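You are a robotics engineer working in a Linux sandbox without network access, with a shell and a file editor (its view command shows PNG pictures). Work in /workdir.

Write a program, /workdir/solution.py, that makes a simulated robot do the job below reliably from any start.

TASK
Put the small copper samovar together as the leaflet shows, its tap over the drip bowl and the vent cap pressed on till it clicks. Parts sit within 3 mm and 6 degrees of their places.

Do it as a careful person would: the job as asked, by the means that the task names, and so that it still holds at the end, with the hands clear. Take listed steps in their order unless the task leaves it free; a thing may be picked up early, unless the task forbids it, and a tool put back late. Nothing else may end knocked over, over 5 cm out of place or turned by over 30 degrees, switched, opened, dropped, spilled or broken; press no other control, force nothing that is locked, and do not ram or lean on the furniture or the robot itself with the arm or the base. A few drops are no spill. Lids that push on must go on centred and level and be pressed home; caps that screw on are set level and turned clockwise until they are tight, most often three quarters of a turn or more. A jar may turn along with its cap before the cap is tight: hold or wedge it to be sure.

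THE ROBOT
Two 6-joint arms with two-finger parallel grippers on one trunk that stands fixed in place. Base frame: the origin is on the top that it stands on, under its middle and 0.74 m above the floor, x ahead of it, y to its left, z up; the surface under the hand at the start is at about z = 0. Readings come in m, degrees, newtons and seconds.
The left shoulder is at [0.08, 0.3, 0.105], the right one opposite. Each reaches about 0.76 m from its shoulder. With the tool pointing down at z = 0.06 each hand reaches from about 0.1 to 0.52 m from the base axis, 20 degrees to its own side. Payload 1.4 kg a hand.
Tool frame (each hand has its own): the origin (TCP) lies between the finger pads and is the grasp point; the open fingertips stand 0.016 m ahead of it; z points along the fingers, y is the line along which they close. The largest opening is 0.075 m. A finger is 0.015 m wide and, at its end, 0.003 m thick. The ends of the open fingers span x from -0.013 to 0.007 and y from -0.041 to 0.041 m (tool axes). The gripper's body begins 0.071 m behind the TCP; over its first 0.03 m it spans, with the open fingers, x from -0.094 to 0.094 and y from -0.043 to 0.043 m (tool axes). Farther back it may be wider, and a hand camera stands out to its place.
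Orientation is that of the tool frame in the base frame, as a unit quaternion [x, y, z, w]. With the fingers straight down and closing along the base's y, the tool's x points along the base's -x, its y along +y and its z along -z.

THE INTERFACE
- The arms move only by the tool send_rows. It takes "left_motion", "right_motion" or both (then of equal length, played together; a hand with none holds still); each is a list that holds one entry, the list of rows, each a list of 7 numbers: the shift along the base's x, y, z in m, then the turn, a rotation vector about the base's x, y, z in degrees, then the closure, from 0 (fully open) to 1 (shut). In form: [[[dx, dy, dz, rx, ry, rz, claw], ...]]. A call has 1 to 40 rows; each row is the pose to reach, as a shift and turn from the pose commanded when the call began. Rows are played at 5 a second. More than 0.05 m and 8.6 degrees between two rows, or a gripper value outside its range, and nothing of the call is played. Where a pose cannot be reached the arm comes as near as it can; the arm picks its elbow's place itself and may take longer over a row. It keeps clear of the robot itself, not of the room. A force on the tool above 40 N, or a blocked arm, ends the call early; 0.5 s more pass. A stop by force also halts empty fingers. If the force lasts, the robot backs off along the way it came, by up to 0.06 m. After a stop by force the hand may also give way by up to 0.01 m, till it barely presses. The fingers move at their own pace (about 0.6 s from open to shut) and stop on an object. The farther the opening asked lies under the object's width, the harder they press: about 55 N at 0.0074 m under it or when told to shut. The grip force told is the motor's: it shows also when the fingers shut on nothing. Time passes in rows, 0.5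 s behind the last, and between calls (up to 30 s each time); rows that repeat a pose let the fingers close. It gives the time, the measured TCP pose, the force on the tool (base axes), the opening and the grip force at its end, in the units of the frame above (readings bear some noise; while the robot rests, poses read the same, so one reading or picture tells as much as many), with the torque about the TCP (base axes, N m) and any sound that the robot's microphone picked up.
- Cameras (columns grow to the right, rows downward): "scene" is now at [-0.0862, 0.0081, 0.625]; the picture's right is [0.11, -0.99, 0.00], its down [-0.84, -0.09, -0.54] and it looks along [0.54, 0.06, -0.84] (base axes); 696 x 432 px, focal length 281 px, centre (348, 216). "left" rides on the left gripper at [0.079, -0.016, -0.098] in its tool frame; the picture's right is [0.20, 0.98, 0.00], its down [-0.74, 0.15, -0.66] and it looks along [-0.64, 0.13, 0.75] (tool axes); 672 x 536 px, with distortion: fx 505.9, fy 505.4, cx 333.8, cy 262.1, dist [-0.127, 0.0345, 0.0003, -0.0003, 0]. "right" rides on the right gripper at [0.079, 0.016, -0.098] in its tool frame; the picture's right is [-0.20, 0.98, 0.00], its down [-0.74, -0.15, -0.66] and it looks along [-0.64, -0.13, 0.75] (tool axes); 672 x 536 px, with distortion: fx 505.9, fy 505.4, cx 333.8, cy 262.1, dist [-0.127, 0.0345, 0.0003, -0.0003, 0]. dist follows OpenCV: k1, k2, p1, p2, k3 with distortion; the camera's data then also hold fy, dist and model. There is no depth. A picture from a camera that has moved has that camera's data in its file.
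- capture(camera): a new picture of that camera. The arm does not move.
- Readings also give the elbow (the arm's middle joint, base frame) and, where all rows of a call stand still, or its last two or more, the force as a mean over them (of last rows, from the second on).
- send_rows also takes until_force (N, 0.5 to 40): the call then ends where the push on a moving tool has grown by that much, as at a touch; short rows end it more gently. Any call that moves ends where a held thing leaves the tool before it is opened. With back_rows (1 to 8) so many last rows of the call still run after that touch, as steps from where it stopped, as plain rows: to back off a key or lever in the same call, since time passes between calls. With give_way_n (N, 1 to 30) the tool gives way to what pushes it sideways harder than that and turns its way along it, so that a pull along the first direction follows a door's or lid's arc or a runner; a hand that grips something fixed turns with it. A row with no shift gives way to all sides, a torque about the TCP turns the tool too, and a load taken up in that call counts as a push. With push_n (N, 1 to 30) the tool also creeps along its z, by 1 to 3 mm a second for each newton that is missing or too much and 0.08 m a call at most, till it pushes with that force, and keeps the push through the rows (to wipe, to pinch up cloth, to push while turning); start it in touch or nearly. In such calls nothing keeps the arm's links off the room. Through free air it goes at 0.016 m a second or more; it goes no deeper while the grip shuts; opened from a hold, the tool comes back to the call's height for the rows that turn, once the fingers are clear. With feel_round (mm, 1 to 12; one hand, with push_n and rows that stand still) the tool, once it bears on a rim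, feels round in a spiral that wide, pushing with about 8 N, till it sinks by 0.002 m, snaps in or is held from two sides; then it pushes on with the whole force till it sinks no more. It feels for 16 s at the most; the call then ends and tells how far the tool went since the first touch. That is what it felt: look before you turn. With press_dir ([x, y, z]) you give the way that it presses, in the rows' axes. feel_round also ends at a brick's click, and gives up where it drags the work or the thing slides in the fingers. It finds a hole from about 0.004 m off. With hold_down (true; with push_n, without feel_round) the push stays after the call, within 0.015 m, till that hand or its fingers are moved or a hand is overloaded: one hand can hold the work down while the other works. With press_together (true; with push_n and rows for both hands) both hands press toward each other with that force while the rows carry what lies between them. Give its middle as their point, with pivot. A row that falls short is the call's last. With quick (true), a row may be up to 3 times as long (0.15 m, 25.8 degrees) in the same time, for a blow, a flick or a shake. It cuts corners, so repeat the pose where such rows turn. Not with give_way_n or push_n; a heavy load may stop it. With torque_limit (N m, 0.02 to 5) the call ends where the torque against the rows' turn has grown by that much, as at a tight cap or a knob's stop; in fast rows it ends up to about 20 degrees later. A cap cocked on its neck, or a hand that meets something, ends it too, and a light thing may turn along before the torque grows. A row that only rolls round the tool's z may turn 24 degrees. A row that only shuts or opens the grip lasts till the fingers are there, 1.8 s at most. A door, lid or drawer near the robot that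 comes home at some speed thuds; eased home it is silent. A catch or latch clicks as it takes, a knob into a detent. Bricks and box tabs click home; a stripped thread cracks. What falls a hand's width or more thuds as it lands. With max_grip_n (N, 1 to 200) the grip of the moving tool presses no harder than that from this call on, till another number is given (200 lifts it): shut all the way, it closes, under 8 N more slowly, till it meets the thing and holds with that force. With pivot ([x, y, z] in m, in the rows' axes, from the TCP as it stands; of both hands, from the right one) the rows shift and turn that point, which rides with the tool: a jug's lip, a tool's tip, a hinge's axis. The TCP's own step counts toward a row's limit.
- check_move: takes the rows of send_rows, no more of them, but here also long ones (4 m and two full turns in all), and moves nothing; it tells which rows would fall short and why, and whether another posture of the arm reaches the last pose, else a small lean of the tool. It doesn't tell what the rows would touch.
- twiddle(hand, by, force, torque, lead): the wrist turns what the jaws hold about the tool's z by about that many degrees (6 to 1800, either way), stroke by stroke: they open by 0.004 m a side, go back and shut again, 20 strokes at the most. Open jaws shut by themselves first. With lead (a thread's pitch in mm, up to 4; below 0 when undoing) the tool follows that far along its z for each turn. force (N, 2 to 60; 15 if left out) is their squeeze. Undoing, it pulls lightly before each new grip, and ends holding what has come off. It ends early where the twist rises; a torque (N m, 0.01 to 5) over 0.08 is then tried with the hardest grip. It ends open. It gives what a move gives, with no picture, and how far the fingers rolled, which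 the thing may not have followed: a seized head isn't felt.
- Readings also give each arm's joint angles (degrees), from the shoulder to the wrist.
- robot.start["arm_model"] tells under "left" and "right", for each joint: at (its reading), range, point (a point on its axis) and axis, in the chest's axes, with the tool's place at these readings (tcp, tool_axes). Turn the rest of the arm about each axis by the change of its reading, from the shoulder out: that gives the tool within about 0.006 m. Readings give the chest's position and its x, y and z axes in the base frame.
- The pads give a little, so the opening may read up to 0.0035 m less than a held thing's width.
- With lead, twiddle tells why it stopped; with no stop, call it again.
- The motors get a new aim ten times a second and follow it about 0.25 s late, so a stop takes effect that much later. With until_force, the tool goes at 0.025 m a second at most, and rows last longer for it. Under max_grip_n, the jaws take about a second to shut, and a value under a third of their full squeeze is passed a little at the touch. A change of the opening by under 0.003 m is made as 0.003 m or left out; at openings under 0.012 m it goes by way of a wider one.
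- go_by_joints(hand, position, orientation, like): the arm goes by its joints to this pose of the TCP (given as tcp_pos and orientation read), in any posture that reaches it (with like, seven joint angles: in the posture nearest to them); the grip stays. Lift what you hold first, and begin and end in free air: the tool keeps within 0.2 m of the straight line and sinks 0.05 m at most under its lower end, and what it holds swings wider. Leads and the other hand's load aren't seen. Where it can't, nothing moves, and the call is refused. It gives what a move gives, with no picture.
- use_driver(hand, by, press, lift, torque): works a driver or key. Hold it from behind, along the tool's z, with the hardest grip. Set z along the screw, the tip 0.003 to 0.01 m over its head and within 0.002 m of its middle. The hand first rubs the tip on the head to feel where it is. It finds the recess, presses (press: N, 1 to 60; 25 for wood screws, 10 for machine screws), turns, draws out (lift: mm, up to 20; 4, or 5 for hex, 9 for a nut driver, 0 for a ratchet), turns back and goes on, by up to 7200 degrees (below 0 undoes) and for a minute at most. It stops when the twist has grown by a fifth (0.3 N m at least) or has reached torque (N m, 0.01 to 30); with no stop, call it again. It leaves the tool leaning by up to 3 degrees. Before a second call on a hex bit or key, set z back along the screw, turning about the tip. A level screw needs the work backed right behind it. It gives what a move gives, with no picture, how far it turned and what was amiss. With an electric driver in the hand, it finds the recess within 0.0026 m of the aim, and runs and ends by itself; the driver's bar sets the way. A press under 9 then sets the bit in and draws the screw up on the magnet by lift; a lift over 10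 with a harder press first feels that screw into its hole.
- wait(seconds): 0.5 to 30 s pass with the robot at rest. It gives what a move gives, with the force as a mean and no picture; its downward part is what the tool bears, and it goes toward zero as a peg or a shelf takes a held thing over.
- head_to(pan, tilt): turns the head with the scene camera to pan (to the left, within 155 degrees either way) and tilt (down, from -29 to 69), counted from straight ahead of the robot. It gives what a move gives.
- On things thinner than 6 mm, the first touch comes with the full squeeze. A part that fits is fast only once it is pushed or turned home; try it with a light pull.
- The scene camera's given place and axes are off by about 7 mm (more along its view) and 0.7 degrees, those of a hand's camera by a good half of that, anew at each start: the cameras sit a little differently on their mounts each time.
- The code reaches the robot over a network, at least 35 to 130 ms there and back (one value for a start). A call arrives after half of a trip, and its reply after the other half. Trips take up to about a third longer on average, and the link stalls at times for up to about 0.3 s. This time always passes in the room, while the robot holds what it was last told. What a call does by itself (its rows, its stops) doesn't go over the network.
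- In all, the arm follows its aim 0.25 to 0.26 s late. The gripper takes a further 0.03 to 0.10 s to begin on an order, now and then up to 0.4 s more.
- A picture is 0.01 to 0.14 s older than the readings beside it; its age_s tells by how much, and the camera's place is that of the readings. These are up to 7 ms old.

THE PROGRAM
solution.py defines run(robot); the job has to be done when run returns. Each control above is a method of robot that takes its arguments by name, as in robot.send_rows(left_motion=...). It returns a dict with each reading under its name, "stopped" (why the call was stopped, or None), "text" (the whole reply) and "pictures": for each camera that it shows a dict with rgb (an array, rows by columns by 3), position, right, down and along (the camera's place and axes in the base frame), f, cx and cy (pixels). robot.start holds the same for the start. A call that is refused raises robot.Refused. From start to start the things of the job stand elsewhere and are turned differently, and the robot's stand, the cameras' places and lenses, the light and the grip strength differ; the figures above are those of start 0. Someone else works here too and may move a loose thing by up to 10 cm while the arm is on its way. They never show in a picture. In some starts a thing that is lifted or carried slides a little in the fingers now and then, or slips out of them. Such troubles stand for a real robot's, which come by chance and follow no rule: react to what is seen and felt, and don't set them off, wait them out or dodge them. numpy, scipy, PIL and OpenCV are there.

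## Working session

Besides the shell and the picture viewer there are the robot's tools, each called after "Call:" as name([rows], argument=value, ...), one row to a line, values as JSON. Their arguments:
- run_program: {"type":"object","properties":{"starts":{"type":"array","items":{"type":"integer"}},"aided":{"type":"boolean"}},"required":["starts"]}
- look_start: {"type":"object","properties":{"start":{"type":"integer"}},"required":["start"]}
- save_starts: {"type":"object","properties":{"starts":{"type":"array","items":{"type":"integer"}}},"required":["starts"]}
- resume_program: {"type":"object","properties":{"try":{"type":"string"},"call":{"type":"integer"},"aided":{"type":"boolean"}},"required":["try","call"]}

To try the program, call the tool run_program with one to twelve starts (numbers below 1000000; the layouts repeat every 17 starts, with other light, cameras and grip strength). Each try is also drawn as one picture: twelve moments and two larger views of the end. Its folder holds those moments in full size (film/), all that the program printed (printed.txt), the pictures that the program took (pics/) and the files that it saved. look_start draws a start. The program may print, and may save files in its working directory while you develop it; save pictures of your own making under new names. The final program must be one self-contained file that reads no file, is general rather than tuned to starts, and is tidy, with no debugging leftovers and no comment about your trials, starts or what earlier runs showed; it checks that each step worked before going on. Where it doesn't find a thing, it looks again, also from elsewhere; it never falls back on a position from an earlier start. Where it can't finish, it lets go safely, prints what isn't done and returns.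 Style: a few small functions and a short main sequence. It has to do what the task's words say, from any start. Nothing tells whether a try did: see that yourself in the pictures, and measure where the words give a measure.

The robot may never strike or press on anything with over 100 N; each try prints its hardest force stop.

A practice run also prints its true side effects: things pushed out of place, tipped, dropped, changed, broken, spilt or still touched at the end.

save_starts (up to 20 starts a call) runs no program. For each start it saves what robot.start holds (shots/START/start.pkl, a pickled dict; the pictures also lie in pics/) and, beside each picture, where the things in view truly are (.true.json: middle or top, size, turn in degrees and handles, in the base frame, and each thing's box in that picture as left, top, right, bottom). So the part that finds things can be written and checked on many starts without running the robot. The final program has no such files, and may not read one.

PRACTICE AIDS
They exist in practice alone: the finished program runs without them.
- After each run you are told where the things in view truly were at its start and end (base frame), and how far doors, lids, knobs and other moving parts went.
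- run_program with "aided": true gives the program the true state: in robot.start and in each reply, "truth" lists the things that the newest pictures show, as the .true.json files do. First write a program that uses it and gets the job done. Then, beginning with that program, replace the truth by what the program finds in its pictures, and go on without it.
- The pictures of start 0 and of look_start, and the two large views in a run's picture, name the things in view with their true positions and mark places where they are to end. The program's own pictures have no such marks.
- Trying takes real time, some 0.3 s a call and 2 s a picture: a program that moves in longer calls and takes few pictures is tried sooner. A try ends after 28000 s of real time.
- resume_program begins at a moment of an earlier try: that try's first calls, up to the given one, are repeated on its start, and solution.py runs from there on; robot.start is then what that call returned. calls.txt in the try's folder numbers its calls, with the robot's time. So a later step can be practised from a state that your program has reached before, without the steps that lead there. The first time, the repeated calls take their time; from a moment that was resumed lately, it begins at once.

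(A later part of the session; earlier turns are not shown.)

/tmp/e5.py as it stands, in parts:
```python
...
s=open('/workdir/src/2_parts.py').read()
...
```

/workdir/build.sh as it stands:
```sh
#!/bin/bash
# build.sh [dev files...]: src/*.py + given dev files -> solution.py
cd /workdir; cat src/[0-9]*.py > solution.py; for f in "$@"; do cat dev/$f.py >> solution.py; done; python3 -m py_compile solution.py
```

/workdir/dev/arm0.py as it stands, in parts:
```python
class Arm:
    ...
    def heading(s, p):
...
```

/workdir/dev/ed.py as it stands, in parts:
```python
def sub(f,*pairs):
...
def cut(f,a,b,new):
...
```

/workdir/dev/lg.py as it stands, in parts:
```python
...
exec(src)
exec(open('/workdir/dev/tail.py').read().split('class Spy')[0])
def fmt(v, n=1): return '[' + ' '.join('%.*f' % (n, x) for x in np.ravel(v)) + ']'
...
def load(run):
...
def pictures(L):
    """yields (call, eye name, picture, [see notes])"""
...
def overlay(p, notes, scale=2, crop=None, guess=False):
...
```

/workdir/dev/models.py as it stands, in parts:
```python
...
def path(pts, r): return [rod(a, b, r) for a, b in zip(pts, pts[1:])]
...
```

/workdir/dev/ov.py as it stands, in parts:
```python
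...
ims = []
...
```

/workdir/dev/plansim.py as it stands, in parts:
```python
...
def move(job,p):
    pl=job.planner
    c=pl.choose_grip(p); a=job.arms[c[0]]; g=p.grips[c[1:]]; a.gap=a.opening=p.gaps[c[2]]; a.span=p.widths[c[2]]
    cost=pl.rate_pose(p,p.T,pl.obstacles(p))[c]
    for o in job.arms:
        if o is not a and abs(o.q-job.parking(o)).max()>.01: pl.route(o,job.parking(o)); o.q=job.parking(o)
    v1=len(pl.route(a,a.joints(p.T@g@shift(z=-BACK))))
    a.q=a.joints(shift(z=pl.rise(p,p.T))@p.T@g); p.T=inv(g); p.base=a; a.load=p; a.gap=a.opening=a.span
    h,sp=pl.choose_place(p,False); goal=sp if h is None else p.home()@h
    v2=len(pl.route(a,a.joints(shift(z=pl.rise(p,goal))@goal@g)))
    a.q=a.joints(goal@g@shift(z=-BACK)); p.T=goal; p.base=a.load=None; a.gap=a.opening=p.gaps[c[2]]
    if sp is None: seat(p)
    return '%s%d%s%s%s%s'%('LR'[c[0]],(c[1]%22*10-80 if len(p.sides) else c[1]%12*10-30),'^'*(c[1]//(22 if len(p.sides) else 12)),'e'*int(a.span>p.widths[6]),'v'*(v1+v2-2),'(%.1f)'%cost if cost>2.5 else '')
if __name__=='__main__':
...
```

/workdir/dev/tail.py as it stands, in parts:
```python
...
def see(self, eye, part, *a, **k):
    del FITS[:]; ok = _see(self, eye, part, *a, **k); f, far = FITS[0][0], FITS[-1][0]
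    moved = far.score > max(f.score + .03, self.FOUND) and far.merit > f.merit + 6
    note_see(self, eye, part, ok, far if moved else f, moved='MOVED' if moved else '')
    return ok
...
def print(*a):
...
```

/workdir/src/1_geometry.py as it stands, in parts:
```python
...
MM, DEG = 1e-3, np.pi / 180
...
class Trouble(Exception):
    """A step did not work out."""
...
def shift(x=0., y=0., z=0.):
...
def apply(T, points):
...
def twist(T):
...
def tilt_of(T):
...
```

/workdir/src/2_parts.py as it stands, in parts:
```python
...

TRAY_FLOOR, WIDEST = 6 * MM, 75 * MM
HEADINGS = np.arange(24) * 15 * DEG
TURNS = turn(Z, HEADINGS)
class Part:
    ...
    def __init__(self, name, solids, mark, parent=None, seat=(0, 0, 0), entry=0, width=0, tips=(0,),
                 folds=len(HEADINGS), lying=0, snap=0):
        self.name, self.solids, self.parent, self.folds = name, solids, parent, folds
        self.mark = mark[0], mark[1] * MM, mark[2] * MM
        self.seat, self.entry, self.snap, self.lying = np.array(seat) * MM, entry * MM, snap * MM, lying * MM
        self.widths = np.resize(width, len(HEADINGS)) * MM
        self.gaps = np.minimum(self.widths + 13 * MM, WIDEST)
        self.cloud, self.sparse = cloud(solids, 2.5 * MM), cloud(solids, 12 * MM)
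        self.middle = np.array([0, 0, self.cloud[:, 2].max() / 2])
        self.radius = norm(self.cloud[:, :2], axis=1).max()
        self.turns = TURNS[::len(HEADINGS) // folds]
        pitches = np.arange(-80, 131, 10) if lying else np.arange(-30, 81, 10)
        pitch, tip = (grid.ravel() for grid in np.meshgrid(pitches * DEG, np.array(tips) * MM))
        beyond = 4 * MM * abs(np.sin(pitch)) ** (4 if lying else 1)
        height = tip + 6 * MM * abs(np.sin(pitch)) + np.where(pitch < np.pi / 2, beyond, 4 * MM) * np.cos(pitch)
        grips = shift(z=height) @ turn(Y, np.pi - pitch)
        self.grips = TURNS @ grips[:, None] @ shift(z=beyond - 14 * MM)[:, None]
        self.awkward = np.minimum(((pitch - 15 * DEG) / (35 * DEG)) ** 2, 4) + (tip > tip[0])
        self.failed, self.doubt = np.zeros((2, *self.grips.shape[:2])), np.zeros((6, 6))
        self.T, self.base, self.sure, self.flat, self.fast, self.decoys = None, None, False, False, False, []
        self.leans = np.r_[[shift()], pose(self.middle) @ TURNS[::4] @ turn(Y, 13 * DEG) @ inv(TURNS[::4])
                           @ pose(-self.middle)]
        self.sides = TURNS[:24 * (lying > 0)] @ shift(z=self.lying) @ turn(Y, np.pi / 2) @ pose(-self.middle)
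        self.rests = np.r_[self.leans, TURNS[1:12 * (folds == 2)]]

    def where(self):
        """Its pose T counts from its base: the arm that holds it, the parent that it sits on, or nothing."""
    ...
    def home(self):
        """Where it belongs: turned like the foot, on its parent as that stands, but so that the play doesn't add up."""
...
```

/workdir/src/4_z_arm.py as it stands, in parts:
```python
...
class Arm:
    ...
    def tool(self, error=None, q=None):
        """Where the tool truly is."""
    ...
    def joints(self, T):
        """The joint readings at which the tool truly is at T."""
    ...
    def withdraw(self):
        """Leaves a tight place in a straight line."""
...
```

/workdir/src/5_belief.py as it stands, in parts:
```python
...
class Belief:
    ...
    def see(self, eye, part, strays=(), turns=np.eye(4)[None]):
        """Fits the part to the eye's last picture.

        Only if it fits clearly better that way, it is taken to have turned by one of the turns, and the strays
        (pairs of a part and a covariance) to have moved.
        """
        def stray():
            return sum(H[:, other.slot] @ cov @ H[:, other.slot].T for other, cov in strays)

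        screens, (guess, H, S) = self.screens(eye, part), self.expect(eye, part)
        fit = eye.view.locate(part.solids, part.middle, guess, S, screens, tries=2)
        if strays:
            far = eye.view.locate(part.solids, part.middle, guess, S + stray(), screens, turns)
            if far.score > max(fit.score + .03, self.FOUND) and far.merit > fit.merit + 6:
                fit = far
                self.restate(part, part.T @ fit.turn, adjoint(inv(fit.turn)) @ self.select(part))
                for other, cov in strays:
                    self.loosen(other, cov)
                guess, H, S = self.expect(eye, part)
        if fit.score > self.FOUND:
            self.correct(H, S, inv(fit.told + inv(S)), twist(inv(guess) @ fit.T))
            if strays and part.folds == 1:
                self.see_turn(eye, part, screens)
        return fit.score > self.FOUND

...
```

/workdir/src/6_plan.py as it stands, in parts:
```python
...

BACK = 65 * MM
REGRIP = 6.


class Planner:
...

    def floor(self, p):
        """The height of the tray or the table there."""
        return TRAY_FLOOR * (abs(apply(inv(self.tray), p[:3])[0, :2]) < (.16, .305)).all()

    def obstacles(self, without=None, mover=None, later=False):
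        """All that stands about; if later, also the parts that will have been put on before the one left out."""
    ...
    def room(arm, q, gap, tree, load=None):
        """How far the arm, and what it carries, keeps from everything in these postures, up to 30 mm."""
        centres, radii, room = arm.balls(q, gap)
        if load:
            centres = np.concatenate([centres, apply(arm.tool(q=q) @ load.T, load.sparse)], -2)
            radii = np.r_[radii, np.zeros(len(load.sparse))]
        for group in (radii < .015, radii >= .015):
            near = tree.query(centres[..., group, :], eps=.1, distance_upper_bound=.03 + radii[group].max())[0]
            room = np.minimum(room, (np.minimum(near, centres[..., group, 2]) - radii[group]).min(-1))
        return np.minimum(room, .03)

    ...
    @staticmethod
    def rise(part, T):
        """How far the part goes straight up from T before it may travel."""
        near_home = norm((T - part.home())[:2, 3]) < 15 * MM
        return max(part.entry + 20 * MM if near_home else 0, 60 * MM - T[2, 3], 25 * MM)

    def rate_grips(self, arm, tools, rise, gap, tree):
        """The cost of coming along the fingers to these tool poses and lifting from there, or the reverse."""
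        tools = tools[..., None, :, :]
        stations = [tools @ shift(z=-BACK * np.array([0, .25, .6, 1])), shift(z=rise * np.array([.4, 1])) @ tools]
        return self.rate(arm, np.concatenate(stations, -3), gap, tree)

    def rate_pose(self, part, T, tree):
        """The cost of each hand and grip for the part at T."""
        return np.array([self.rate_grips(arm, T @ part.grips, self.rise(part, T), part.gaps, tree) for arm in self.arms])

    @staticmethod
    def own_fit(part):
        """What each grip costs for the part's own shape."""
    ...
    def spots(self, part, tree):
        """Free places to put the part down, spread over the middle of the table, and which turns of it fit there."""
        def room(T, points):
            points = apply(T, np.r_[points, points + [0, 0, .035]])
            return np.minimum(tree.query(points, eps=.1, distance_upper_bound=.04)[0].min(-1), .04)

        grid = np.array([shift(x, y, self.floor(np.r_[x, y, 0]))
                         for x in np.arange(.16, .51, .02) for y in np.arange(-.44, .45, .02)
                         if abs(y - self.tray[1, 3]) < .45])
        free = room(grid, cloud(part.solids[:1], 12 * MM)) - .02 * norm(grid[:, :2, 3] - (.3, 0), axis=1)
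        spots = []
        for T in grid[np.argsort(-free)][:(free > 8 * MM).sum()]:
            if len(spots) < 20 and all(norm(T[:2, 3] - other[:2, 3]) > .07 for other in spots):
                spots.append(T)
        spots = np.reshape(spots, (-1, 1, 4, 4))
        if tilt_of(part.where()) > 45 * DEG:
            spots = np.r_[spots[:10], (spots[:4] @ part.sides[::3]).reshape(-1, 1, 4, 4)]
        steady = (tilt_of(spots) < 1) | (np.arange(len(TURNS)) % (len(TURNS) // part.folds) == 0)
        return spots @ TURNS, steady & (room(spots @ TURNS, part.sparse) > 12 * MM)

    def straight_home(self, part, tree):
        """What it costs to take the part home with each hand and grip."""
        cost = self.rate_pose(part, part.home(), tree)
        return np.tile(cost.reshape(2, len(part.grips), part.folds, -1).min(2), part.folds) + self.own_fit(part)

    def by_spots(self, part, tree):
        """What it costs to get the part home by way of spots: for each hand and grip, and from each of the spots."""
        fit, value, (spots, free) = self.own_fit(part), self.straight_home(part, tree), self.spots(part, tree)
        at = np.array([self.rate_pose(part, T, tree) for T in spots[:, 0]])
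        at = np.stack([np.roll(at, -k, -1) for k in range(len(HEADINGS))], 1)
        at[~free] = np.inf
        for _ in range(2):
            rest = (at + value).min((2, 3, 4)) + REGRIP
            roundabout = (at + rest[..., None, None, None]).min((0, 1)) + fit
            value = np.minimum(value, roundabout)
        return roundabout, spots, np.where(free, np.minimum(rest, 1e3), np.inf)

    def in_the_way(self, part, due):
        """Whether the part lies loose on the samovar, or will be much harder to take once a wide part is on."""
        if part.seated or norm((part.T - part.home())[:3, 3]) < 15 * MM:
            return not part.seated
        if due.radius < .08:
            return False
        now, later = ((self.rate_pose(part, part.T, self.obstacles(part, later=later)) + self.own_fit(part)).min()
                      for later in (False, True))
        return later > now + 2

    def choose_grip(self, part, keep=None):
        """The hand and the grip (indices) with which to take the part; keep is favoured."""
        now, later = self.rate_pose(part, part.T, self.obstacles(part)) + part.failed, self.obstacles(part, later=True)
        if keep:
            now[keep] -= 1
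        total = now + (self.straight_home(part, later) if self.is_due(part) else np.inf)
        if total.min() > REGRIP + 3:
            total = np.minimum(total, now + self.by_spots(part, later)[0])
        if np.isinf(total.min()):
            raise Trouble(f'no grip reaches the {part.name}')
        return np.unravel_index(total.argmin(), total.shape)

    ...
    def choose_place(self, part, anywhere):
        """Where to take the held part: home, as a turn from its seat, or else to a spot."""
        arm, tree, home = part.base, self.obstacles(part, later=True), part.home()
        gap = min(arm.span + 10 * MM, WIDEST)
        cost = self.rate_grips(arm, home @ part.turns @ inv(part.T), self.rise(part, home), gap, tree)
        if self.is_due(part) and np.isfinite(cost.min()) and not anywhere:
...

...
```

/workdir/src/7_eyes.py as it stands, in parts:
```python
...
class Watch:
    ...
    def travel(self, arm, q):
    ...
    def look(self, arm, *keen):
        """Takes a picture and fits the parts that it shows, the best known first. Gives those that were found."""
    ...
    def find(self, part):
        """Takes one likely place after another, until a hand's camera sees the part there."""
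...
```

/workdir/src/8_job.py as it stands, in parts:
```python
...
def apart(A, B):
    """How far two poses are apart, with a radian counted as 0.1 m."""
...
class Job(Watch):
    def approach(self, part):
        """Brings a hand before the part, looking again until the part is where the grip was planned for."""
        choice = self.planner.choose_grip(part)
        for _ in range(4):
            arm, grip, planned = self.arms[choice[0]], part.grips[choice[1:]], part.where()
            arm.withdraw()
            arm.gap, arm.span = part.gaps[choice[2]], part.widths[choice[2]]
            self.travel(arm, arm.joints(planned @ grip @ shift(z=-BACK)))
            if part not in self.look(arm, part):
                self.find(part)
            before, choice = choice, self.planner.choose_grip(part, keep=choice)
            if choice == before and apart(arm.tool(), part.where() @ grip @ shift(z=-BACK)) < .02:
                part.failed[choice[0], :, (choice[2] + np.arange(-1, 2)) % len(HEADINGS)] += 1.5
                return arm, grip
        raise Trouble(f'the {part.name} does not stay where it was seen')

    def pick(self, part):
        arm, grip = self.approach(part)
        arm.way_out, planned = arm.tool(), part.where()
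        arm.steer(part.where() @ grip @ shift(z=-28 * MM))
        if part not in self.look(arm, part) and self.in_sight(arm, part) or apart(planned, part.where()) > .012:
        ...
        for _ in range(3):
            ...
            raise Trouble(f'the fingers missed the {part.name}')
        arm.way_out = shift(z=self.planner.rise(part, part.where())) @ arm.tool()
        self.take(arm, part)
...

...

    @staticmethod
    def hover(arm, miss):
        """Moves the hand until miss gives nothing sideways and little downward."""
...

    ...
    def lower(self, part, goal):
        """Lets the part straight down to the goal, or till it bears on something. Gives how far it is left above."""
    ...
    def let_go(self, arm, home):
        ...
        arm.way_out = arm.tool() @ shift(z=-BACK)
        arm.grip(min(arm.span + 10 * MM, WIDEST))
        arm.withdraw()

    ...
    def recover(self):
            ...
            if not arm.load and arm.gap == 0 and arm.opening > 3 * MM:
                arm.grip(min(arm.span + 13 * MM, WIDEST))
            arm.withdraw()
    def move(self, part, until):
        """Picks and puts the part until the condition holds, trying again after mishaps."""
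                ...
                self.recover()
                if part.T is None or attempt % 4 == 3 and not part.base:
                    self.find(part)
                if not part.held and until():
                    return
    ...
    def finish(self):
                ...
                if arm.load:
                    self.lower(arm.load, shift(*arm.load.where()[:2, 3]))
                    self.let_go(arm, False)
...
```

```bash
cd /workdir; python3 - <<'E'
import sys; sys.path.insert(0,'dev')
from ed import *
sub('src/2_parts.py','np.arange(-30, 81, 10)','np.arange(-40, 71, 10)')
sub('src/6_plan.py',
'''BACK = 65 * MM
REGRIP = 6.
''','''BACK, SHARES = 65 * MM, (1, .5)
REGRIP = 6.

# Indices: the share of the full way in and out that there is room for, the hand, the part's grip and its heading.
Choice = namedtuple('Choice', 'share hand grip heading')
''',
'''    def rise(part, T):''','''    def rise(part, T, share=1):''',
'''60 * MM - T[2, 3], 25 * MM)''','''share * (60 * MM - T[2, 3]), 25 * MM)''',
'''    def rate_grips(self, arm, tools, rise, gap, tree):''','''    def rate_grips(self, arm, tools, rise, gap, tree, back=BACK):''',
'''shift(z=-BACK * np.array([0, .25, .6, 1])), shift(z=rise''','''shift(z=-back * np.array([0, .25, .6, 1])), shift(z=rise''',
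'''    def rate_pose(self, part, T, tree):
        """The cost of each hand and grip for the part at T."""
        return np.array([self.rate_grips(arm, T @ part.grips, self.rise(part, T), part.gaps, tree) for arm in self.arms])
''','''    def rate_pose(self, part, T, tree, gaps, share=1):
        """The cost of each hand and grip for the part at T."""
        rise = self.rise(part, T, share)
        return np.array([self.rate_grips(arm, T @ part.grips, rise, gaps, tree, share * BACK) for arm in self.arms])
''',
'self.rate_pose(part, part.home(), tree)','self.rate_pose(part, part.home(), tree, part.widths + LET_GO)',
'[self.rate_pose(part, T, tree) for T','[self.rate_pose(part, T, tree, part.gaps) for T',
'''        now, later = ((self.rate_pose(part, part.T, self.obstacles(part, later=later)) + self.own_fit(part)).min()
                      for later in (False, True))
''','''        now, later = ((self.rate_pick(part, later) + self.own_fit(part)).min() for later in (False, True))
''',
'''    def in_the_way(self''','''    def rate_pick(self, part, later=False):
        """The cost of each Choice for the part where it is."""
        tree = self.obstacles(part, later=later)
        return np.array([self.rate_pose(part, part.T, tree, part.gaps, share) + 4 * (share < 1) for share in SHARES])

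    def in_the_way(self''',
'''        """The hand and the grip (indices) with which to take the part; keep is favoured."""
        now, later = self.rate_pose(part, part.T, self.obstacles(part)) + part.failed, self.obstacles(part, later=True)
''','''        """How to take the part; the Choice to keep is favoured."""
        now, later = self.rate_pick(part) + part.failed, self.obstacles(part, later=True)
''',
'return np.unravel_index(total.argmin(), total.shape)','return Choice(*np.unravel_index(total.argmin(), total.shape))',
'''        gap = min(arm.span + 10 * MM, WIDEST)
''','''        gap = arm.span + LET_GO
''')
sub('src/2_parts.py','TRAY_FLOOR, WIDEST = 6 * MM, 75 * MM\n','TRAY_FLOOR, WIDEST, TAKE, LET_GO = 6 * MM, 75 * MM, 13 * MM, 10 * MM\n',
 'self.gaps = np.minimum(self.widths + 13 * MM, WIDEST)','self.gaps = self.widths + TAKE')
cut('src/8_job.py','    def approach(self','        arm.way_out, planned =','''    def approach(self, part):
        """Brings a hand before the part, looking again until the part is where the grip was planned for."""
        choice = self.planner.choose_grip(part)
        for _ in range(4):
            arm, grip, share = self.arms[choice.hand], part.grips[choice.grip, choice.heading], SHARES[choice.share]
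            before = grip @ shift(z=-share * BACK)
            arm.withdraw()
            arm.gap, arm.span = part.gaps[choice.heading], part.widths[choice.heading]
            self.travel(arm, arm.joints(part.where() @ before))
            if part not in self.look(arm, part):
                self.find(part)
            planned, choice = choice, self.planner.choose_grip(part, keep=choice)
            if choice == planned and apart(arm.tool(), part.where() @ before) < .02:
                part.failed[choice.hand, :, (choice.heading + np.arange(-1, 2)) % len(HEADINGS)] += 1.5
                return arm, grip, share
        raise Trouble(f'the {part.name} does not stay where it was seen')

    def pick(self, part):
        arm, grip, share = self.approach(part)
''')
sub('src/8_job.py','self.planner.rise(part, part.where())) @ arm.tool()','self.planner.rise(part, part.where(), share)) @ arm.tool()',
 'arm.grip(min(arm.span + 10 * MM, WIDEST))','arm.grip(arm.span + LET_GO)','arm.grip(min(arm.span + 13 * MM, WIDEST))','arm.grip(arm.span + TAKE)')
sub('dev/plansim.py','''c=pl.choose_grip(p); a=''','''c4=pl.choose_grip(p); c=c4[1:]; sh=SHARES[c4[0]]; a=''','pl.rate_pose(p,p.T,pl.obstacles(p))[c]','pl.rate_pick(p)[c4]',
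 'p.T@g@shift(z=-BACK))))','p.T@g@shift(z=-BACK*sh))))','pl.rise(p,p.T))','pl.rise(p,p.T,sh))','c[1]%12*10-30','c[1]%12*10-40',"'v'*(v1+v2-2)","'s'*int(sh<1)")
E
export OMP_NUM_THREADS=1; (python3 dev/plansim.py 12 > /tmp/o1 2>&1 & python3 dev/plansim.py 16 > /tmp/o2 2>&1; wait); cat /tmp/o1 /tmp/o2
```

```text
12 grate:L20 bowl:L10 tank:L30 key:R30 lid:R50 cap:L20 crown:R40 teapot:L40 infuser:L-20s(5.4)L40 lid:R50 48s
16 grate:L20 drip :? [tap key R40] tank:L30 key:R30 lid:R40 cap:R120(3.9)R60^ crown:R50 teapot:L40 infuser:L40 lid:L50 108s
```

```bash
cd /workdir; ./build.sh tail; rm -rf /tmp/src_ctx6; cp -r src /tmp/src_ctx6
```

```text
(no output)
```

Call:
run_program(starts=[50], aided=true)

```text
start 50: the program ran to its end; ended at 524 s after 239 calls; force stops 0; side effects: none; picture: runs/024_start50/film.png
truly, at the start (base frame, m): iron grate middle [0.164, 0.068, 0.012], turned 0.0 degrees; copper samovar tank middle [0.429, 0.3, 0.07], turned -90.0 degrees; brass tap key middle [0.501, 0.104, 0.028], turned 68.0 degrees; copper samovar lid middle [0.46, -0.03, 0.02], turned -90.0 degrees; brass crown middle [0.526, -0.235, 0.018], turned 88.0 degrees; small white teapot middle [0.154, -0.046, 0.028], turned -106.0 degrees; steel tea infuser middle [0.3, 0.219, 0.026], turned -169.0 degrees; small teapot lid middle [0.339, -0.266, 0.013], turned 136.0 degrees; brass vent cap middle [0.571, -0.073, 0.008], turned 84.0 degrees; samovar foot middle [0.36, 0.11, 0.028], turned -90.0 degrees; green tray middle [0.38, 0.11, 0.01], turned -90.0 degrees; samovar leaflet middle [0.698, 0.115, 0.193], turned -91.0 degrees
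truly, at the end (base frame, m): brass drip bowl middle [0.292, 0.111, 0.024], turned 104.0 degrees; copper samovar tank middle [0.374, 0.11, 0.104], turned -90.0 degrees; brass tap key middle [0.316, 0.11, 0.094], turned 91.0 degrees; copper samovar lid middle [0.4, 0.11, 0.138], turned -90.0 degrees; brass crown middle [0.526, -0.235, 0.018], turned 88.0 degrees; small white teapot middle [0.154, -0.046, 0.028], turned -106.0 degrees; steel tea infuser middle [0.3, 0.219, 0.026], turned -169.0 degrees; small teapot lid middle [0.339, -0.266, 0.013], turned 136.0 degrees; brass vent cap middle [0.556, -0.052, 0.008], turned -34.0 degrees
232 Trying again: there is no place to put the vent cap down.
232 Trying again: there is no place to put the vent cap down.
232 Trying again: there is no place to put the vent cap down.
232 Trying again: there is no place to put the vent cap down.
232 Trying again: there is no place to put the vent cap down.
232 Trying again: there is no place to put the vent cap down.
232 Trying again: there is no place to put the vent cap down.
232 Trying again: there is no place to put the vent cap down.
232 Trying again: there is no place to put the vent cap down.
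232 Trying again: there is no place to put the vent cap down.
232 Trying again: there is no place to put the vent cap down.
232 Trying again: there is no place to put the vent cap down.
232 Stopped: the vent cap could not be put in its place.
239 Not in place: vent cap, crown, teapot, infuser, teapot lid.
239 calls 239 cpu 483 clock 523.9
```

```bash
cd /workdir; export OMP_NUM_THREADS=1; python3 dev/rep.py 024 | cut -c1-300; python3 dev/lg.py 024 all 212 239 | grep -v print | cut -c1-190 | head -60
```

```text
024_start50 L16 calls 239 regrips {'tap key': 2} | OFF vent cap[113 -162 -134] y0 t90 crown[126 -345 -148] y0 t0 teapot[-246 -156 -176] y-16 t0 infuser[-100 109 -196] y0 t0 teapot lid[-61 -376 -235] y0 t0
     116:[tap key moved 4 during tap key] 230:[vent cap moved 3 during vent cap] 232:Trying again: there is no place to put the vent cap down. 232:Trying again: there is no place to put the vent cap down. 232:Trying again: there is no place to put the vent cap down. 232:Trying again: there is no pla
212  play r tool [400.0 100.7 176.3] lag [-2.9 -3.0 -7.3] [-1.8 1.3 0.2] F [7.5 9.3 2.4] open 50.9 load [405.0 105.5 151.1] tilt 0.1
213  play r tool [400.4 100.7 171.5] lag [-2.7 -2.9 -7.0] [-1.8 1.3 0.2] F [6.2 8.6 2.7] open 50.9 load [405.4 105.5 146.3] tilt 0.1
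214  play r tool [400.0 100.7 166.8] lag [-3.1 -3.0 -6.7] [-1.8 1.2 0.1] F [6.4 7.1 2.3] open 50.9 load [405.1 105.5 141.6] tilt 0.1
215  play r tool [401.3 100.5 163.2] lag [-2.0 -3.2 -5.3] [-1.6 1.1 0.2] F [5.6 7.1 2.1] open 50.9 load [406.4 105.4 138.0] tilt 0.2
216  play r tool [400.5 100.0 156.4] lag [-2.2 -3.7 -7.1] [-1.8 1.2 -0.0] F [5.0 7.5 2.2] open 50.9 load [405.6 104.8 131.2] tilt 0.2
217  play r tool [400.1 100.7 152.0] lag [-2.4 -3.5 -6.5] [-1.8 1.2 0.1] F [5.7 7.9 2.4] open 50.9 load [405.2 105.5 126.8] tilt 0.1
218  play r tool [400.1 101.1 150.1] lag [-2.6 -3.1 -5.6] [-1.7 1.1 0.1] F [6.5 6.9 3.2] open 50.9 load [405.2 105.9 124.9] tilt 0.2
219  play r tool [400.1 101.0 149.8] lag [-2.7 -3.0 -3.8] [-1.5 0.9 0.2] F [5.2 7.9 4.5] open 50.9 load [405.3 105.9 124.7] tilt 0.4
220  play r tool [400.1 101.1 149.5] lag [-2.8 -2.6 -2.1] [-1.5 0.8 0.1] F [3.8 4.8 4.8] open 50.9 load [405.4 106.1 124.4] tilt 0.5
220 <lower 0.00036400760476701377
220 >let_go right
221  play r tool [401.7 102.5 149.2] lag [-1.4 -1.3 -2.2] [-0.6 0.2 0.1] F [4.1 4.7 2.9] open 61.9 
222  play r tool [372.5 76.8 199.4] lag [1.0 3.8 -1.6] [0.2 -0.1 0.2] F [1.1 0.1 -2.6] open 61.9 
222 >verify right
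223 facing {'margin': 69.7, 'yaw': 0}
223  see r lid  ok 0.64/0.64 inn [-1.0 0.4 0.3] [0 -0 -0]  e-t [5.2 -3.5 -0.7] tilt 0/0 yaw -0/0
223 >pick vent cap
224  play r tool [517.9 -72.5 65.6] lag [-3.5 0.5 -0.5] [-0.0 0.2 0.6] F [-3.1 -2.1 0.5] open 27.9 
225  see r vent cap  ok 0.65/0.65 inn [-0.3 -1.3 0.4] [1 0 -0]  e-t [4.1 -5.1 -0.6] tilt 89/90
226  play r tool [546.6 -77.0 36.1] lag [-2.6 -1.4 -2.6] [-0.1 0.5 -0.3] F [-6.8 -3.3 -0.6] open 27.9 
227  see r vent cap  ok 0.47/0.50 inn [-0.0 -0.5 0.4] [0 0 0]  e-t [4.3 -5.0 -0.5] tilt 89/90
228  play r tool [560.2 -76.6 26.2] lag [-1.3 -1.7 0.6] [-0.4 0.2 -0.5] F [-6.2 -4.1 -0.4] open 27.9 
229  play r tool [563.6 -76.3 17.1] lag [-1.7 -1.1 0.7] [-0.4 0.4 -0.5] F [-7.6 -3.4 0.8] open 27.9 
230  play r tool [565.7 -75.1 18.4] lag [0.3 0.1 2.1] [0.1 0.2 -0.3] F [-4.5 -2.6 1.2] open 13.3 
230 >take right
231  play r tool [566.9 -74.0 66.7] lag [1.5 1.3 -2.2] [0.3 0.1 -0.1] F [-1.4 -0.7 -3.3] open 13.3 load [567.8 -74.0 55.6] tilt 89.0
232  see r vent cap HELD ok 0.55/0.67 inn [1.1 -0.5 6.5] [0 19 -0] MOVED e-t [6.2 -5.5 -3.1] tilt 107/85
232 >put vent cap
232 >put vent cap
232 >put vent cap
232 >put vent cap
232 >put vent cap
232 >put vent cap
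232 >put vent cap
232 >put vent cap
232 >put vent cap
232 >put vent cap
232 >put vent cap
232 >put vent cap
232 >put vent cap
232 >lower vent cap
233  play r tool [562.6 -75.6 61.4] lag [-2.7 -0.2 -2.9] [-0.1 0.8 -0.1] F [6.2 3.6 0.5] open 13.3 load [567.3 -76.3 50.0] tilt 108.0
234  play r tool [564.7 -74.6 59.4] lag [-3.3 -0.3 0.2] [-0.1 0.7 -0.2] F [-7.5 -4.6 -1.0] open 13.1 load [569.3 -75.4 48.1] tilt 107.9
235  play r tool [567.2 -73.7 56.2] lag [-2.2 0.2 2.0] [0.0 0.6 -0.2] F [-2.9 -2.8 1.2] open 13.1 load [571.9 -74.4 44.8] tilt 107.8
235 <lower 0.04482515962481235
235 >let_go right
236  play r tool [567.5 -73.6 55.6] lag [-1.9 0.3 1.5] [0.1 0.5 -0.2] F [2.1 1.9 1.7] open 25.2 
237  play r tool [529.7 -67.8 102.2] lag [2.6 2.0 -1.7] [0.2 -0.2 0.4] F [7.1 4.7 0.2] open 25.2 
239  play r tool [126.9 -636.6 231.2] lag [0.4 -1.4 -2.2] [-0.3 0.2 -0.4] F [1.0 -4.4 3.1] open 25.2 
```

```bash
cd /workdir; export OMP_NUM_THREADS=1; cat dev/ov.py | head -20; python3 - <<'E'
import sys; sys.path.insert(0,'dev')
from lg import *
L=load('024'); ims=[]
for c,eye,p,notes in pictures(L):
    if c in (225,227,232):
        ns=[n for n in notes if n['part']=='vent cap']
        ims.append(overlay(p,ns,4,'vent cap',guess=True))
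        if c==232: ims.append(overlay(p,ns,4,'vent cap')*0+overlay(p,[dict(ns[0],ok=True)],4,'vent cap'))
cv2.imwrite('/tmp/v.png',np.hstack(ims))
E
```

```text
"""ov.py run out calls(comma) [crop part] : overlays"""
from lg import *
L = load(sys.argv[1]); calls = [int(c) for c in sys.argv[3].split(',')]; crop = sys.argv[4] if len(sys.argv) > 4 else None
ims = []
for c, eye, p, notes in pictures(L):
    if c in calls:
        im = overlay(p, notes, 4 if crop else (2 if len(calls) == 1 else 1), crop)
        if crop and im.shape[0] != 480: im = cv2.resize(im, (480, 480), interpolation=cv2.INTER_AREA)
        if eye != 'scene': im = im[::-1, ::-1].copy()
        cv2.putText(im, '%d %s' % (c, eye), (5, 20), 0, .6, (255, 255, 0), 2); ims.append(im)
cols = min(len(ims), 3 if crop else 2); h, w = max(i.shape[0] for i in ims), max(i.shape[1] for i in ims)
out = np.zeros((-(-len(ims) // cols) * h, cols * w, 3), np.uint8)
for k, im in enumerate(ims): out[k // cols * h:k // cols * h + im.shape[0], k % cols * w:k % cols * w + im.shape[1]] = im
cv2.imwrite(sys.argv[2], out)
```

View /tmp/v.png

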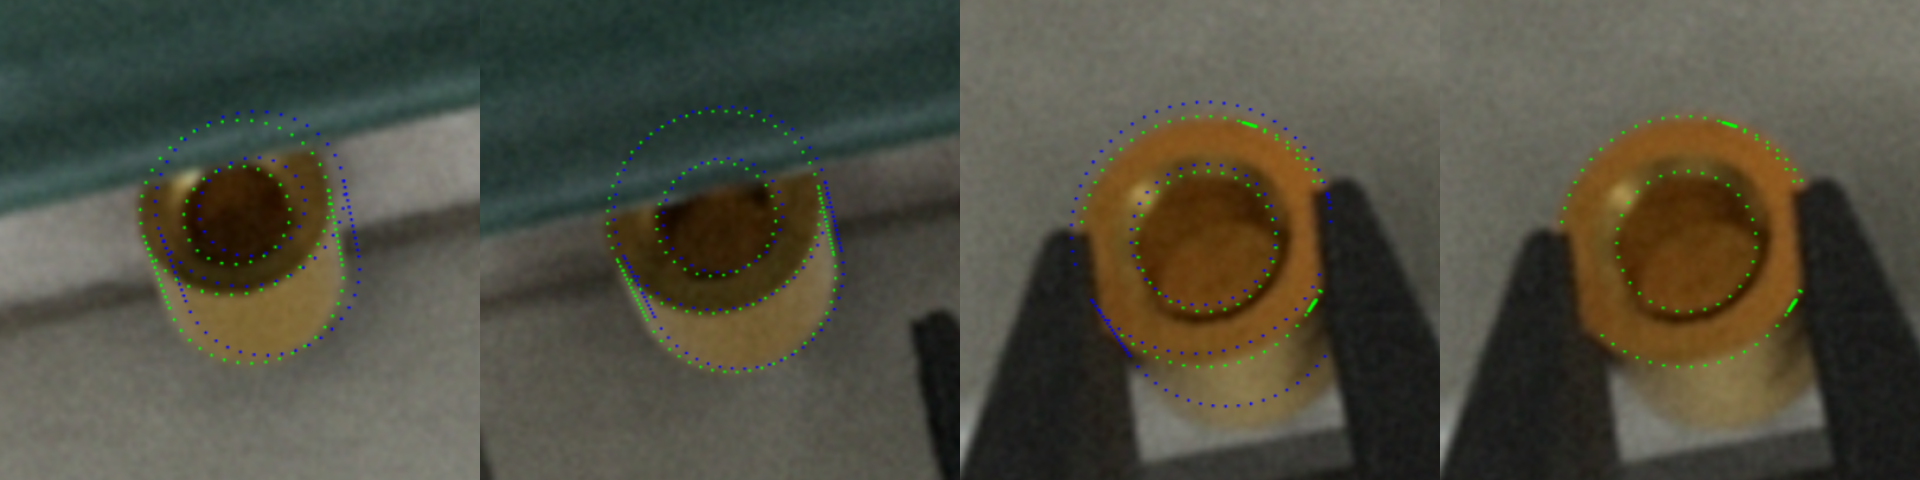

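```bash
cd /workdir; export OMP_NUM_THREADS=1; cat > dev/mv.py <<'E'
from lg import *
for d in sorted(sum([glob.glob('/workdir/runs/%s*'%a) for a in sys.argv[1:]],[])):
    if not glob.glob(d+'/**/log.pkl',recursive=True): continue
    L=load(d); out=[]
    for e in L:
        if e[0]=='note' and e[2]=='see' and e[3]['moved']=='MOVED' and e[3]['held'] and e[3]['truth']:
            n=e[3]; inn=twist(inv(n['guess'])@n['fit'][2]); s=n['scores']
            out.append('%d:%s %.2f>%.2f m%+.0f %.0fmm %.0fdeg t%.0f/%d'%(e[1],n['part'][-5:],s[0][0],s[-1][0],min(s[-1][1]-s[0][1],99),norm(inn[:3])/MM,norm(inn[3:5])/DEG,tilt_of(n['where'])/DEG,n['truth']['tilt']))
    print(d.split('/')[-1][:11],*out,sep=' | ')
E
python3 dev/mv.py 019 020 021 024
```

```text
019_start25
019_start26
019_start28
019_start31
019_start32
019_start33
020_start31 | 162:tank 0.55>0.58 m+6 1mm 1deg t1/1
021_start33
021_start34 | 178:lid 0.29>0.71 m+49 2mm 3deg t3/3 | 299:eapot 0.13>0.42 m+34 1mm 2deg t1/1
021_start35 | 122:tank 0.25>0.64 m+44 3mm 0deg t1/1 | 148:tank 0.14>0.55 m+42 6mm 2deg t1/1 | 279:crown 0.14>0.66 m+56 4mm 3deg t3/3 | 305:eapot 0.10>0.47 m+42 2mm 0deg t1/1
021_start36
021_start38
021_start39
024_start50 | 118:p key 0.61>0.64 m+15 6mm 7deg t8/7 | 232:t cap 0.55>0.67 m+9 7mm 19deg t107/85
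```

```bash
cd /workdir; python3 - <<'E'
import sys; sys.path.insert(0,'dev')
from ed import *
sub('src/6_plan.py',
'''    def floor(self, p):
        """The height of the tray or the table there."""
        return TRAY_FLOOR * (abs(apply(inv(self.tray), p[:3])[0, :2]) < (.16, .305)).all()
''','''    def floor(self, points):
        """The height of the tray or the table there."""
        return TRAY_FLOOR * (abs((points[..., :2] - self.tray[:2, 3]) @ self.tray[:2, :2]) < (.16, .305)).all(-1)
''',
'''    @staticmethod
    def room(arm, q''','''    def room(self, arm, q''',
'''        for group in (radii < .015, radii >= .015):
''','''        room = np.minimum(room, (centres[..., 2] - self.floor(centres) - radii).min(-1))
        for group in (radii < .015, radii >= .015):
''',
'(np.minimum(near, centres[..., group, 2]) - radii[group])','(near - radii[group])',
'self.floor(np.r_[x, y, 0])','self.floor(np.r_[x, y])')
sub('src/5_belief.py','''            if far.score > max(fit.score + .03, self.FOUND) and far.merit > fit.merit + 6:
''','''            if far.score > max(fit.score + .03, self.FOUND) and far.merit > fit.merit + 6 + 30 * tilt_of(far.turn):
''')
sub('dev/tail.py','far.merit > f.merit + 6','far.merit > f.merit + 6 + 30 * tilt_of(far.turn)')
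sub('src/8_job.py','''                if part.T is None or attempt % 4 == 3 and not part.base:
                    self.find(part)
''','''                if part.T is None or attempt % 4 == 3:
                    (self.inspect if part.base else self.find)(part)
''',
'''                    self.lower(arm.load''','''                    arm.move(np.array([0, 0, -5 * MM]))
                    self.lower(arm.load''')
E
grep -n "turn)" src/3_vision.py | head; export OMP_NUM_THREADS=1; (python3 dev/plansim.py 12,10,2 > /tmp/o1 2>&1 & python3 dev/plansim.py 16 > /tmp/o2 2>&1; wait); cat /tmp/o1 /tmp/o2; ./build.sh tail
```

```text
12 grate:L20 bowl:L10 tank:L30 key:R30 lid:R50 cap:L20 crown:R40 teapot:L40 infuser:L-20s(5.4)L40 lid:R50 53s
10 grate:R20 bowl:L10 [vent cap L10] tank:L30 key:R30 lid:R40 cap:L20^ crown:R30 teapot:L40 infuser:R50 lid:L40 76s
2 grate:R30^ bowl:L20 tank:L30 key:L30 lid:R-30 cap:L40^ crown:R30 teapot:R20R40 infuser:R40 lid:L40 56s
16 grate:L20 drip :? [tap key R40] tank:L30 key:R30 lid:R40 cap:R120(3.9)R60^ crown:R50 teapot:L40 infuser:L40 lid:R50 115s
```

Call:
run_program(starts=[67,46,53,40,41,44], aided=true)

```text
start 67: the program ran to its end; ended at 1021 s after 513 calls; force stops 0; side effects: none; picture: runs/025_start67/film.png
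truly, at the start (base frame, m): iron grate middle [0.164, 0.068, 0.012], turned 0.0 degrees; copper samovar tank middle [0.429, 0.3, 0.07], turned -90.0 degrees; brass tap key middle [0.501, 0.104, 0.028], turned 68.0 degrees; copper samovar lid middle [0.46, -0.03, 0.02], turned -90.0 degrees; brass crown middle [0.526, -0.235, 0.018], turned 88.0 degrees; small white teapot middle [0.154, -0.046, 0.028], turned -106.0 degrees; steel tea infuser middle [0.3, 0.219, 0.026], turned -169.0 degrees; small teapot lid middle [0.339, -0.266, 0.013], turned 136.0 degrees; samovar foot middle [0.36, 0.11, 0.028], turned -90.0 degrees; green tray middle [0.38, 0.11, 0.01], turned -90.0 degrees; samovar leaflet middle [0.698, 0.115, 0.193], turned -91.0 degrees
truly, at the end (base frame, m): brass drip bowl middle [0.292, 0.111, 0.024], turned 94.0 degrees; copper samovar tank middle [0.374, 0.11, 0.104], turned -90.0 degrees; brass tap key middle [0.317, 0.11, 0.094], turned 90.0 degrees; copper samovar lid middle [0.402, 0.11, 0.138], turned -90.0 degrees; brass crown middle [0.401, 0.111, 0.166], turned 118.0 degrees; small white teapot middle [0.401, 0.111, 0.204], turned -91.0 degrees; steel tea infuser middle [0.4, 0.111, 0.222], turned 161.0 degrees; small teapot lid middle [0.4, 0.112, 0.248], turned 151.0 degrees; brass vent cap middle [0.445, 0.11, 0.143], turned 88.0 degrees
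513 The samovar is put together.
513 calls 513 cpu 336 clock 1021.2

start 46: the program ran to its end; ended at 801 s after 461 calls; force stops 0; side effects: none; picture: runs/025_start46/film.png
truly, at the start (base frame, m): iron grate middle [0.191, 0.02, 0.012], turned 142.0 degrees; brass drip bowl middle [0.26, 0.293, 0.019], turned 180.0 degrees; copper samovar tank middle [0.429, 0.3, 0.07], turned -90.0 degrees; brass tap key middle [0.158, 0.162, 0.022], turned 18.0 degrees; copper samovar lid middle [0.46, -0.03, 0.02], turned -90.0 degrees; brass crown middle [0.47, -0.15, 0.024], turned -90.0 degrees; small white teapot middle [0.345, -0.105, 0.034], turned -90.0 degrees; steel tea infuser middle [0.152, 0.286, 0.02], turned 109.0 degrees; small teapot lid middle [0.431, -0.271, 0.013], turned 111.0 degrees; brass vent cap middle [0.194, 0.21, 0.009], turned 133.0 degrees; samovar foot middle [0.36, 0.11, 0.028], turned -90.0 degrees; green tray middle [0.38, 0.11, 0.01], turned -90.0 degrees; samovar leaflet middle [0.693, 0.134, 0.193], turned -93.0 degrees
truly, at the end (base frame, m): brass drip bowl middle [0.292, 0.111, 0.024], turned 135.0 degrees; copper samovar tank middle [0.374, 0.11, 0.104], turned -89.0 degrees; brass tap key middle [0.317, 0.109, 0.094], turned 90.0 degrees; copper samovar lid middle [0.402, 0.11, 0.138], turned -90.0 degrees; brass crown middle [0.4, 0.109, 0.166], turned -90.0 degrees; small white teapot middle [0.4, 0.108, 0.204], turned -90.0 degrees; steel tea infuser middle [0.4, 0.108, 0.222], turned 133.0 degrees; small teapot lid middle [0.4, 0.108, 0.248], turned 170.0 degrees
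461 The samovar is put together.
461 calls 461 cpu 180 clock 800.6

start 53: the program ran to its end; ended at 680 s after 407 calls; force stops 0; side effects: none; picture: runs/025_start53/film.png
truly, at the start (base frame, m): iron grate middle [0.141, 0.206, 0.012], turned -90.0 degrees; brass drip bowl middle [0.219, 0.082, 0.019], turned 6.0 degrees; copper samovar tank middle [0.407, 0.228, 0.07], turned -106.0 degrees; brass tap key middle [0.183, -0.154, 0.028], turned 112.0 degrees; copper samovar lid middle [0.42, -0.248, 0.02], turned 0.0 degrees; brass crown middle [0.38, -0.428, 0.018], turned 153.0 degrees; small white teapot middle [0.261, -0.297, 0.034], turned 2.0 degrees; steel tea infuser middle [0.062, 0.11, 0.02], turned -31.0 degrees; small teapot lid middle [0.058, -0.15, 0.013], turned 34.0 degrees; brass vent cap middle [0.263, -0.193, 0.015], turned -155.0 degrees; samovar foot middle [0.31, -0.04, 0.028], turned -90.0 degrees; green tray middle [0.33, -0.04, 0.01], turned -90.0 degrees; samovar leaflet middle [0.651, -0.053, 0.193], turned -89.0 degrees
truly, at the end (base frame, m): brass drip bowl middle [0.242, -0.039, 0.024], turned 7.0 degrees; copper samovar tank middle [0.324, -0.04, 0.104], turned -89.0 degrees; brass tap key middle [0.266, -0.04, 0.094], turned 87.0 degrees; copper samovar lid middle [0.351, -0.039, 0.138], turned -90.0 degrees; brass crown middle [0.351, -0.04, 0.166], turned -149.0 degrees; small white teapot middle [0.351, -0.041, 0.204], turned -90.0 degrees; steel tea infuser middle [0.352, -0.04, 0.222], turned -89.0 degrees; small teapot lid middle [0.353, -0.039, 0.248], turned 94.0 degrees; brass vent cap middle [0.394, -0.038, 0.143], turned -64.0 degrees
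407 The samovar is put together.
407 calls 407 cpu 152 clock 680.1

start 40: the program ran to its end; ended at 592 s after 350 calls; force stops 0; side effects: none; picture: runs/025_start40/film.png
truly, at the start (base frame, m): iron grate middle [0.264, 0.246, 0.018], turned 110.0 degrees; brass drip bowl middle [0.376, 0.358, 0.013], turned -64.0 degrees; copper samovar tank middle [0.429, 0.2, 0.07], turned -90.0 degrees; brass tap key middle [0.102, 0.005, 0.022], turned -64.0 degrees; copper samovar lid middle [0.46, -0.13, 0.02], turned -90.0 degrees; brass crown middle [0.449, -0.372, 0.018], turned -142.0 degrees; small white teapot middle [0.345, -0.205, 0.034], turned -90.0 degrees; steel tea infuser middle [0.154, -0.098, 0.02], turned -151.0 degrees; small teapot lid middle [0.143, -0.203, 0.013], turned 165.0 degrees; brass vent cap middle [0.317, -0.308, 0.009], turned 112.0 degrees; samovar foot middle [0.36, 0.01, 0.028], turned -90.0 degrees; green tray middle [0.38, 0.01, 0.01], turned -90.0 degrees; samovar leaflet middle [0.686, 0.016, 0.193], turned -89.0 degrees
truly, at the end (base frame, m): brass drip bowl middle [0.292, 0.011, 0.024], turned -138.0 degrees; copper samovar tank middle [0.374, 0.011, 0.104], turned -90.0 degrees; brass tap key middle [0.316, 0.011, 0.094], turned -91.0 degrees; copper samovar lid middle [0.401, 0.009, 0.138], turned -91.0 degrees; brass crown middle [0.4, 0.011, 0.166], turned -85.0 degrees; small white teapot middle [0.4, 0.011, 0.204], turned -92.0 degrees; steel tea infuser middle [0.4, 0.012, 0.222], turned -122.0 degrees; small teapot lid middle [0.4, 0.011, 0.248], turned -166.0 degrees
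350 The samovar is put together.
350 calls 350 cpu 129 clock 592.0

start 41: the program ran to its end; ended at 711 s after 403 calls; force stops 0; side effects: none; picture: runs/025_start41/film.png
truly, at the start (base frame, m): iron grate middle [0.296, 0.222, 0.018], turned -84.0 degrees; brass drip bowl middle [0.39, 0.363, 0.013], turned 59.0 degrees; copper samovar tank middle [0.453, 0.186, 0.07], turned 168.0 degrees; brass tap key middle [0.562, -0.228, 0.022], turned 29.0 degrees; copper samovar lid middle [0.46, -0.13, 0.02], turned -90.0 degrees; brass crown middle [0.527, -0.331, 0.018], turned -171.0 degrees; small white teapot middle [0.157, -0.188, 0.028], turned 7.0 degrees; steel tea infuser middle [0.196, 0.048, 0.02], turned -101.0 degrees; small teapot lid middle [0.325, -0.23, 0.019], turned 37.0 degrees; brass vent cap middle [0.383, -0.365, 0.009], turned -86.0 degrees; samovar foot middle [0.36, 0.01, 0.028], turned -90.0 degrees; green tray middle [0.38, 0.01, 0.01], turned -90.0 degrees; samovar leaflet middle [0.7, 0.009, 0.193], turned -88.0 degrees
truly, at the end (base frame, m): brass drip bowl middle [0.291, 0.011, 0.024], turned -30.0 degrees; copper samovar tank middle [0.373, 0.01, 0.104], turned -90.0 degrees; brass tap key middle [0.316, 0.01, 0.094], turned 91.0 degrees; copper samovar lid middle [0.401, 0.01, 0.138], turned -91.0 degrees; brass crown middle [0.399, 0.01, 0.166], turned -126.0 degrees; small white teapot middle [0.398, 0.01, 0.204], turned -90.0 degrees; steel tea infuser middle [0.397, 0.011, 0.222], turned -87.0 degrees; small teapot lid middle [0.397, 0.011, 0.248], turned 53.0 degrees; brass vent cap middle [0.444, 0.009, 0.143], turned 19.0 degrees
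83 Trying again: stopped in row 5 (left hand): the held thing left the tool; the commanded pose is now the measur
403 The samovar is put together.
403 calls 403 cpu 150 clock 710.7

start 44: the program ran to its end; ended at 330 s after 134 calls; force stops 0; side effects: none; picture: runs/025_start44/film.png
truly, at the start (base frame, m): iron grate middle [0.139, 0.195, 0.012], turned 1.0 degrees; brass drip bowl middle [0.214, 0.311, 0.019], turned 57.0 degrees; copper samovar tank middle [0.391, 0.267, 0.07], turned -99.0 degrees; brass tap key middle [0.511, -0.016, 0.022], turned -127.0 degrees; copper samovar lid middle [0.41, -0.08, 0.02], turned -90.0 degrees; brass crown middle [0.461, -0.211, 0.024], turned 149.0 degrees; small white teapot middle [0.295, -0.155, 0.034], turned -90.0 degrees; steel tea infuser middle [0.084, 0.095, 0.02], turned -118.0 degrees; small teapot lid middle [0.296, -0.267, 0.016], turned -59.0 degrees; brass vent cap middle [0.45, 0.131, 0.015], turned 125.0 degrees; samovar foot middle [0.31, 0.06, 0.028], turned -90.0 degrees; green tray middle [0.33, 0.06, 0.01], turned -90.0 degrees; samovar leaflet middle [0.646, 0.061, 0.193], turned -87.0 degrees
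truly, at the end (base frame, m): iron grate middle [0.349, 0.058, 0.04], turned -75.0 degrees; brass drip bowl middle [0.242, 0.061, 0.024], turned -33.0 degrees; copper samovar tank middle [0.391, 0.267, 0.07], turned -99.0 degrees; brass tap key middle [0.511, -0.016, 0.022], turned -127.0 degrees; copper samovar lid middle [0.41, -0.08, 0.02], turned -90.0 degrees; brass crown middle [0.461, -0.211, 0.024], turned 150.0 degrees; small white teapot middle [0.295, -0.155, 0.034], turned -90.0 degrees; steel tea infuser middle [0.084, 0.095, 0.02], turned -118.0 degrees; small teapot lid middle [0.296, -0.267, 0.016], turned -59.0 degrees; brass vent cap middle [0.45, 0.131, 0.015], turned 125.0 degrees
118 Trying again: there is no place to put the vent cap down.
118 Trying again: there is no place to put the vent cap down.
118 Trying again: there is no place to put the vent cap down.
118 Trying again: there is no place to put the vent cap down.
118 Trying again: there is no place to put the vent cap down.
118 Trying again: there is no place to put the vent cap down.
118 Trying again: there is no place to put the vent cap down.
118 Trying again: there is no place to put the vent cap down.
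118 Trying again: there is no place to put the vent cap down.
118 Trying again: there is no place to put the vent cap down.
118 Trying again: there is no place to put the vent cap down.
118 Trying again: there is no place to put the vent cap down.
118 Stopped: the vent cap could not be put in its place.
134 Not in place: tank, tap key, lid, vent cap, crown, teapot, infuser, teapot lid.
134 calls 134 cpu 242 clock 330.0
```

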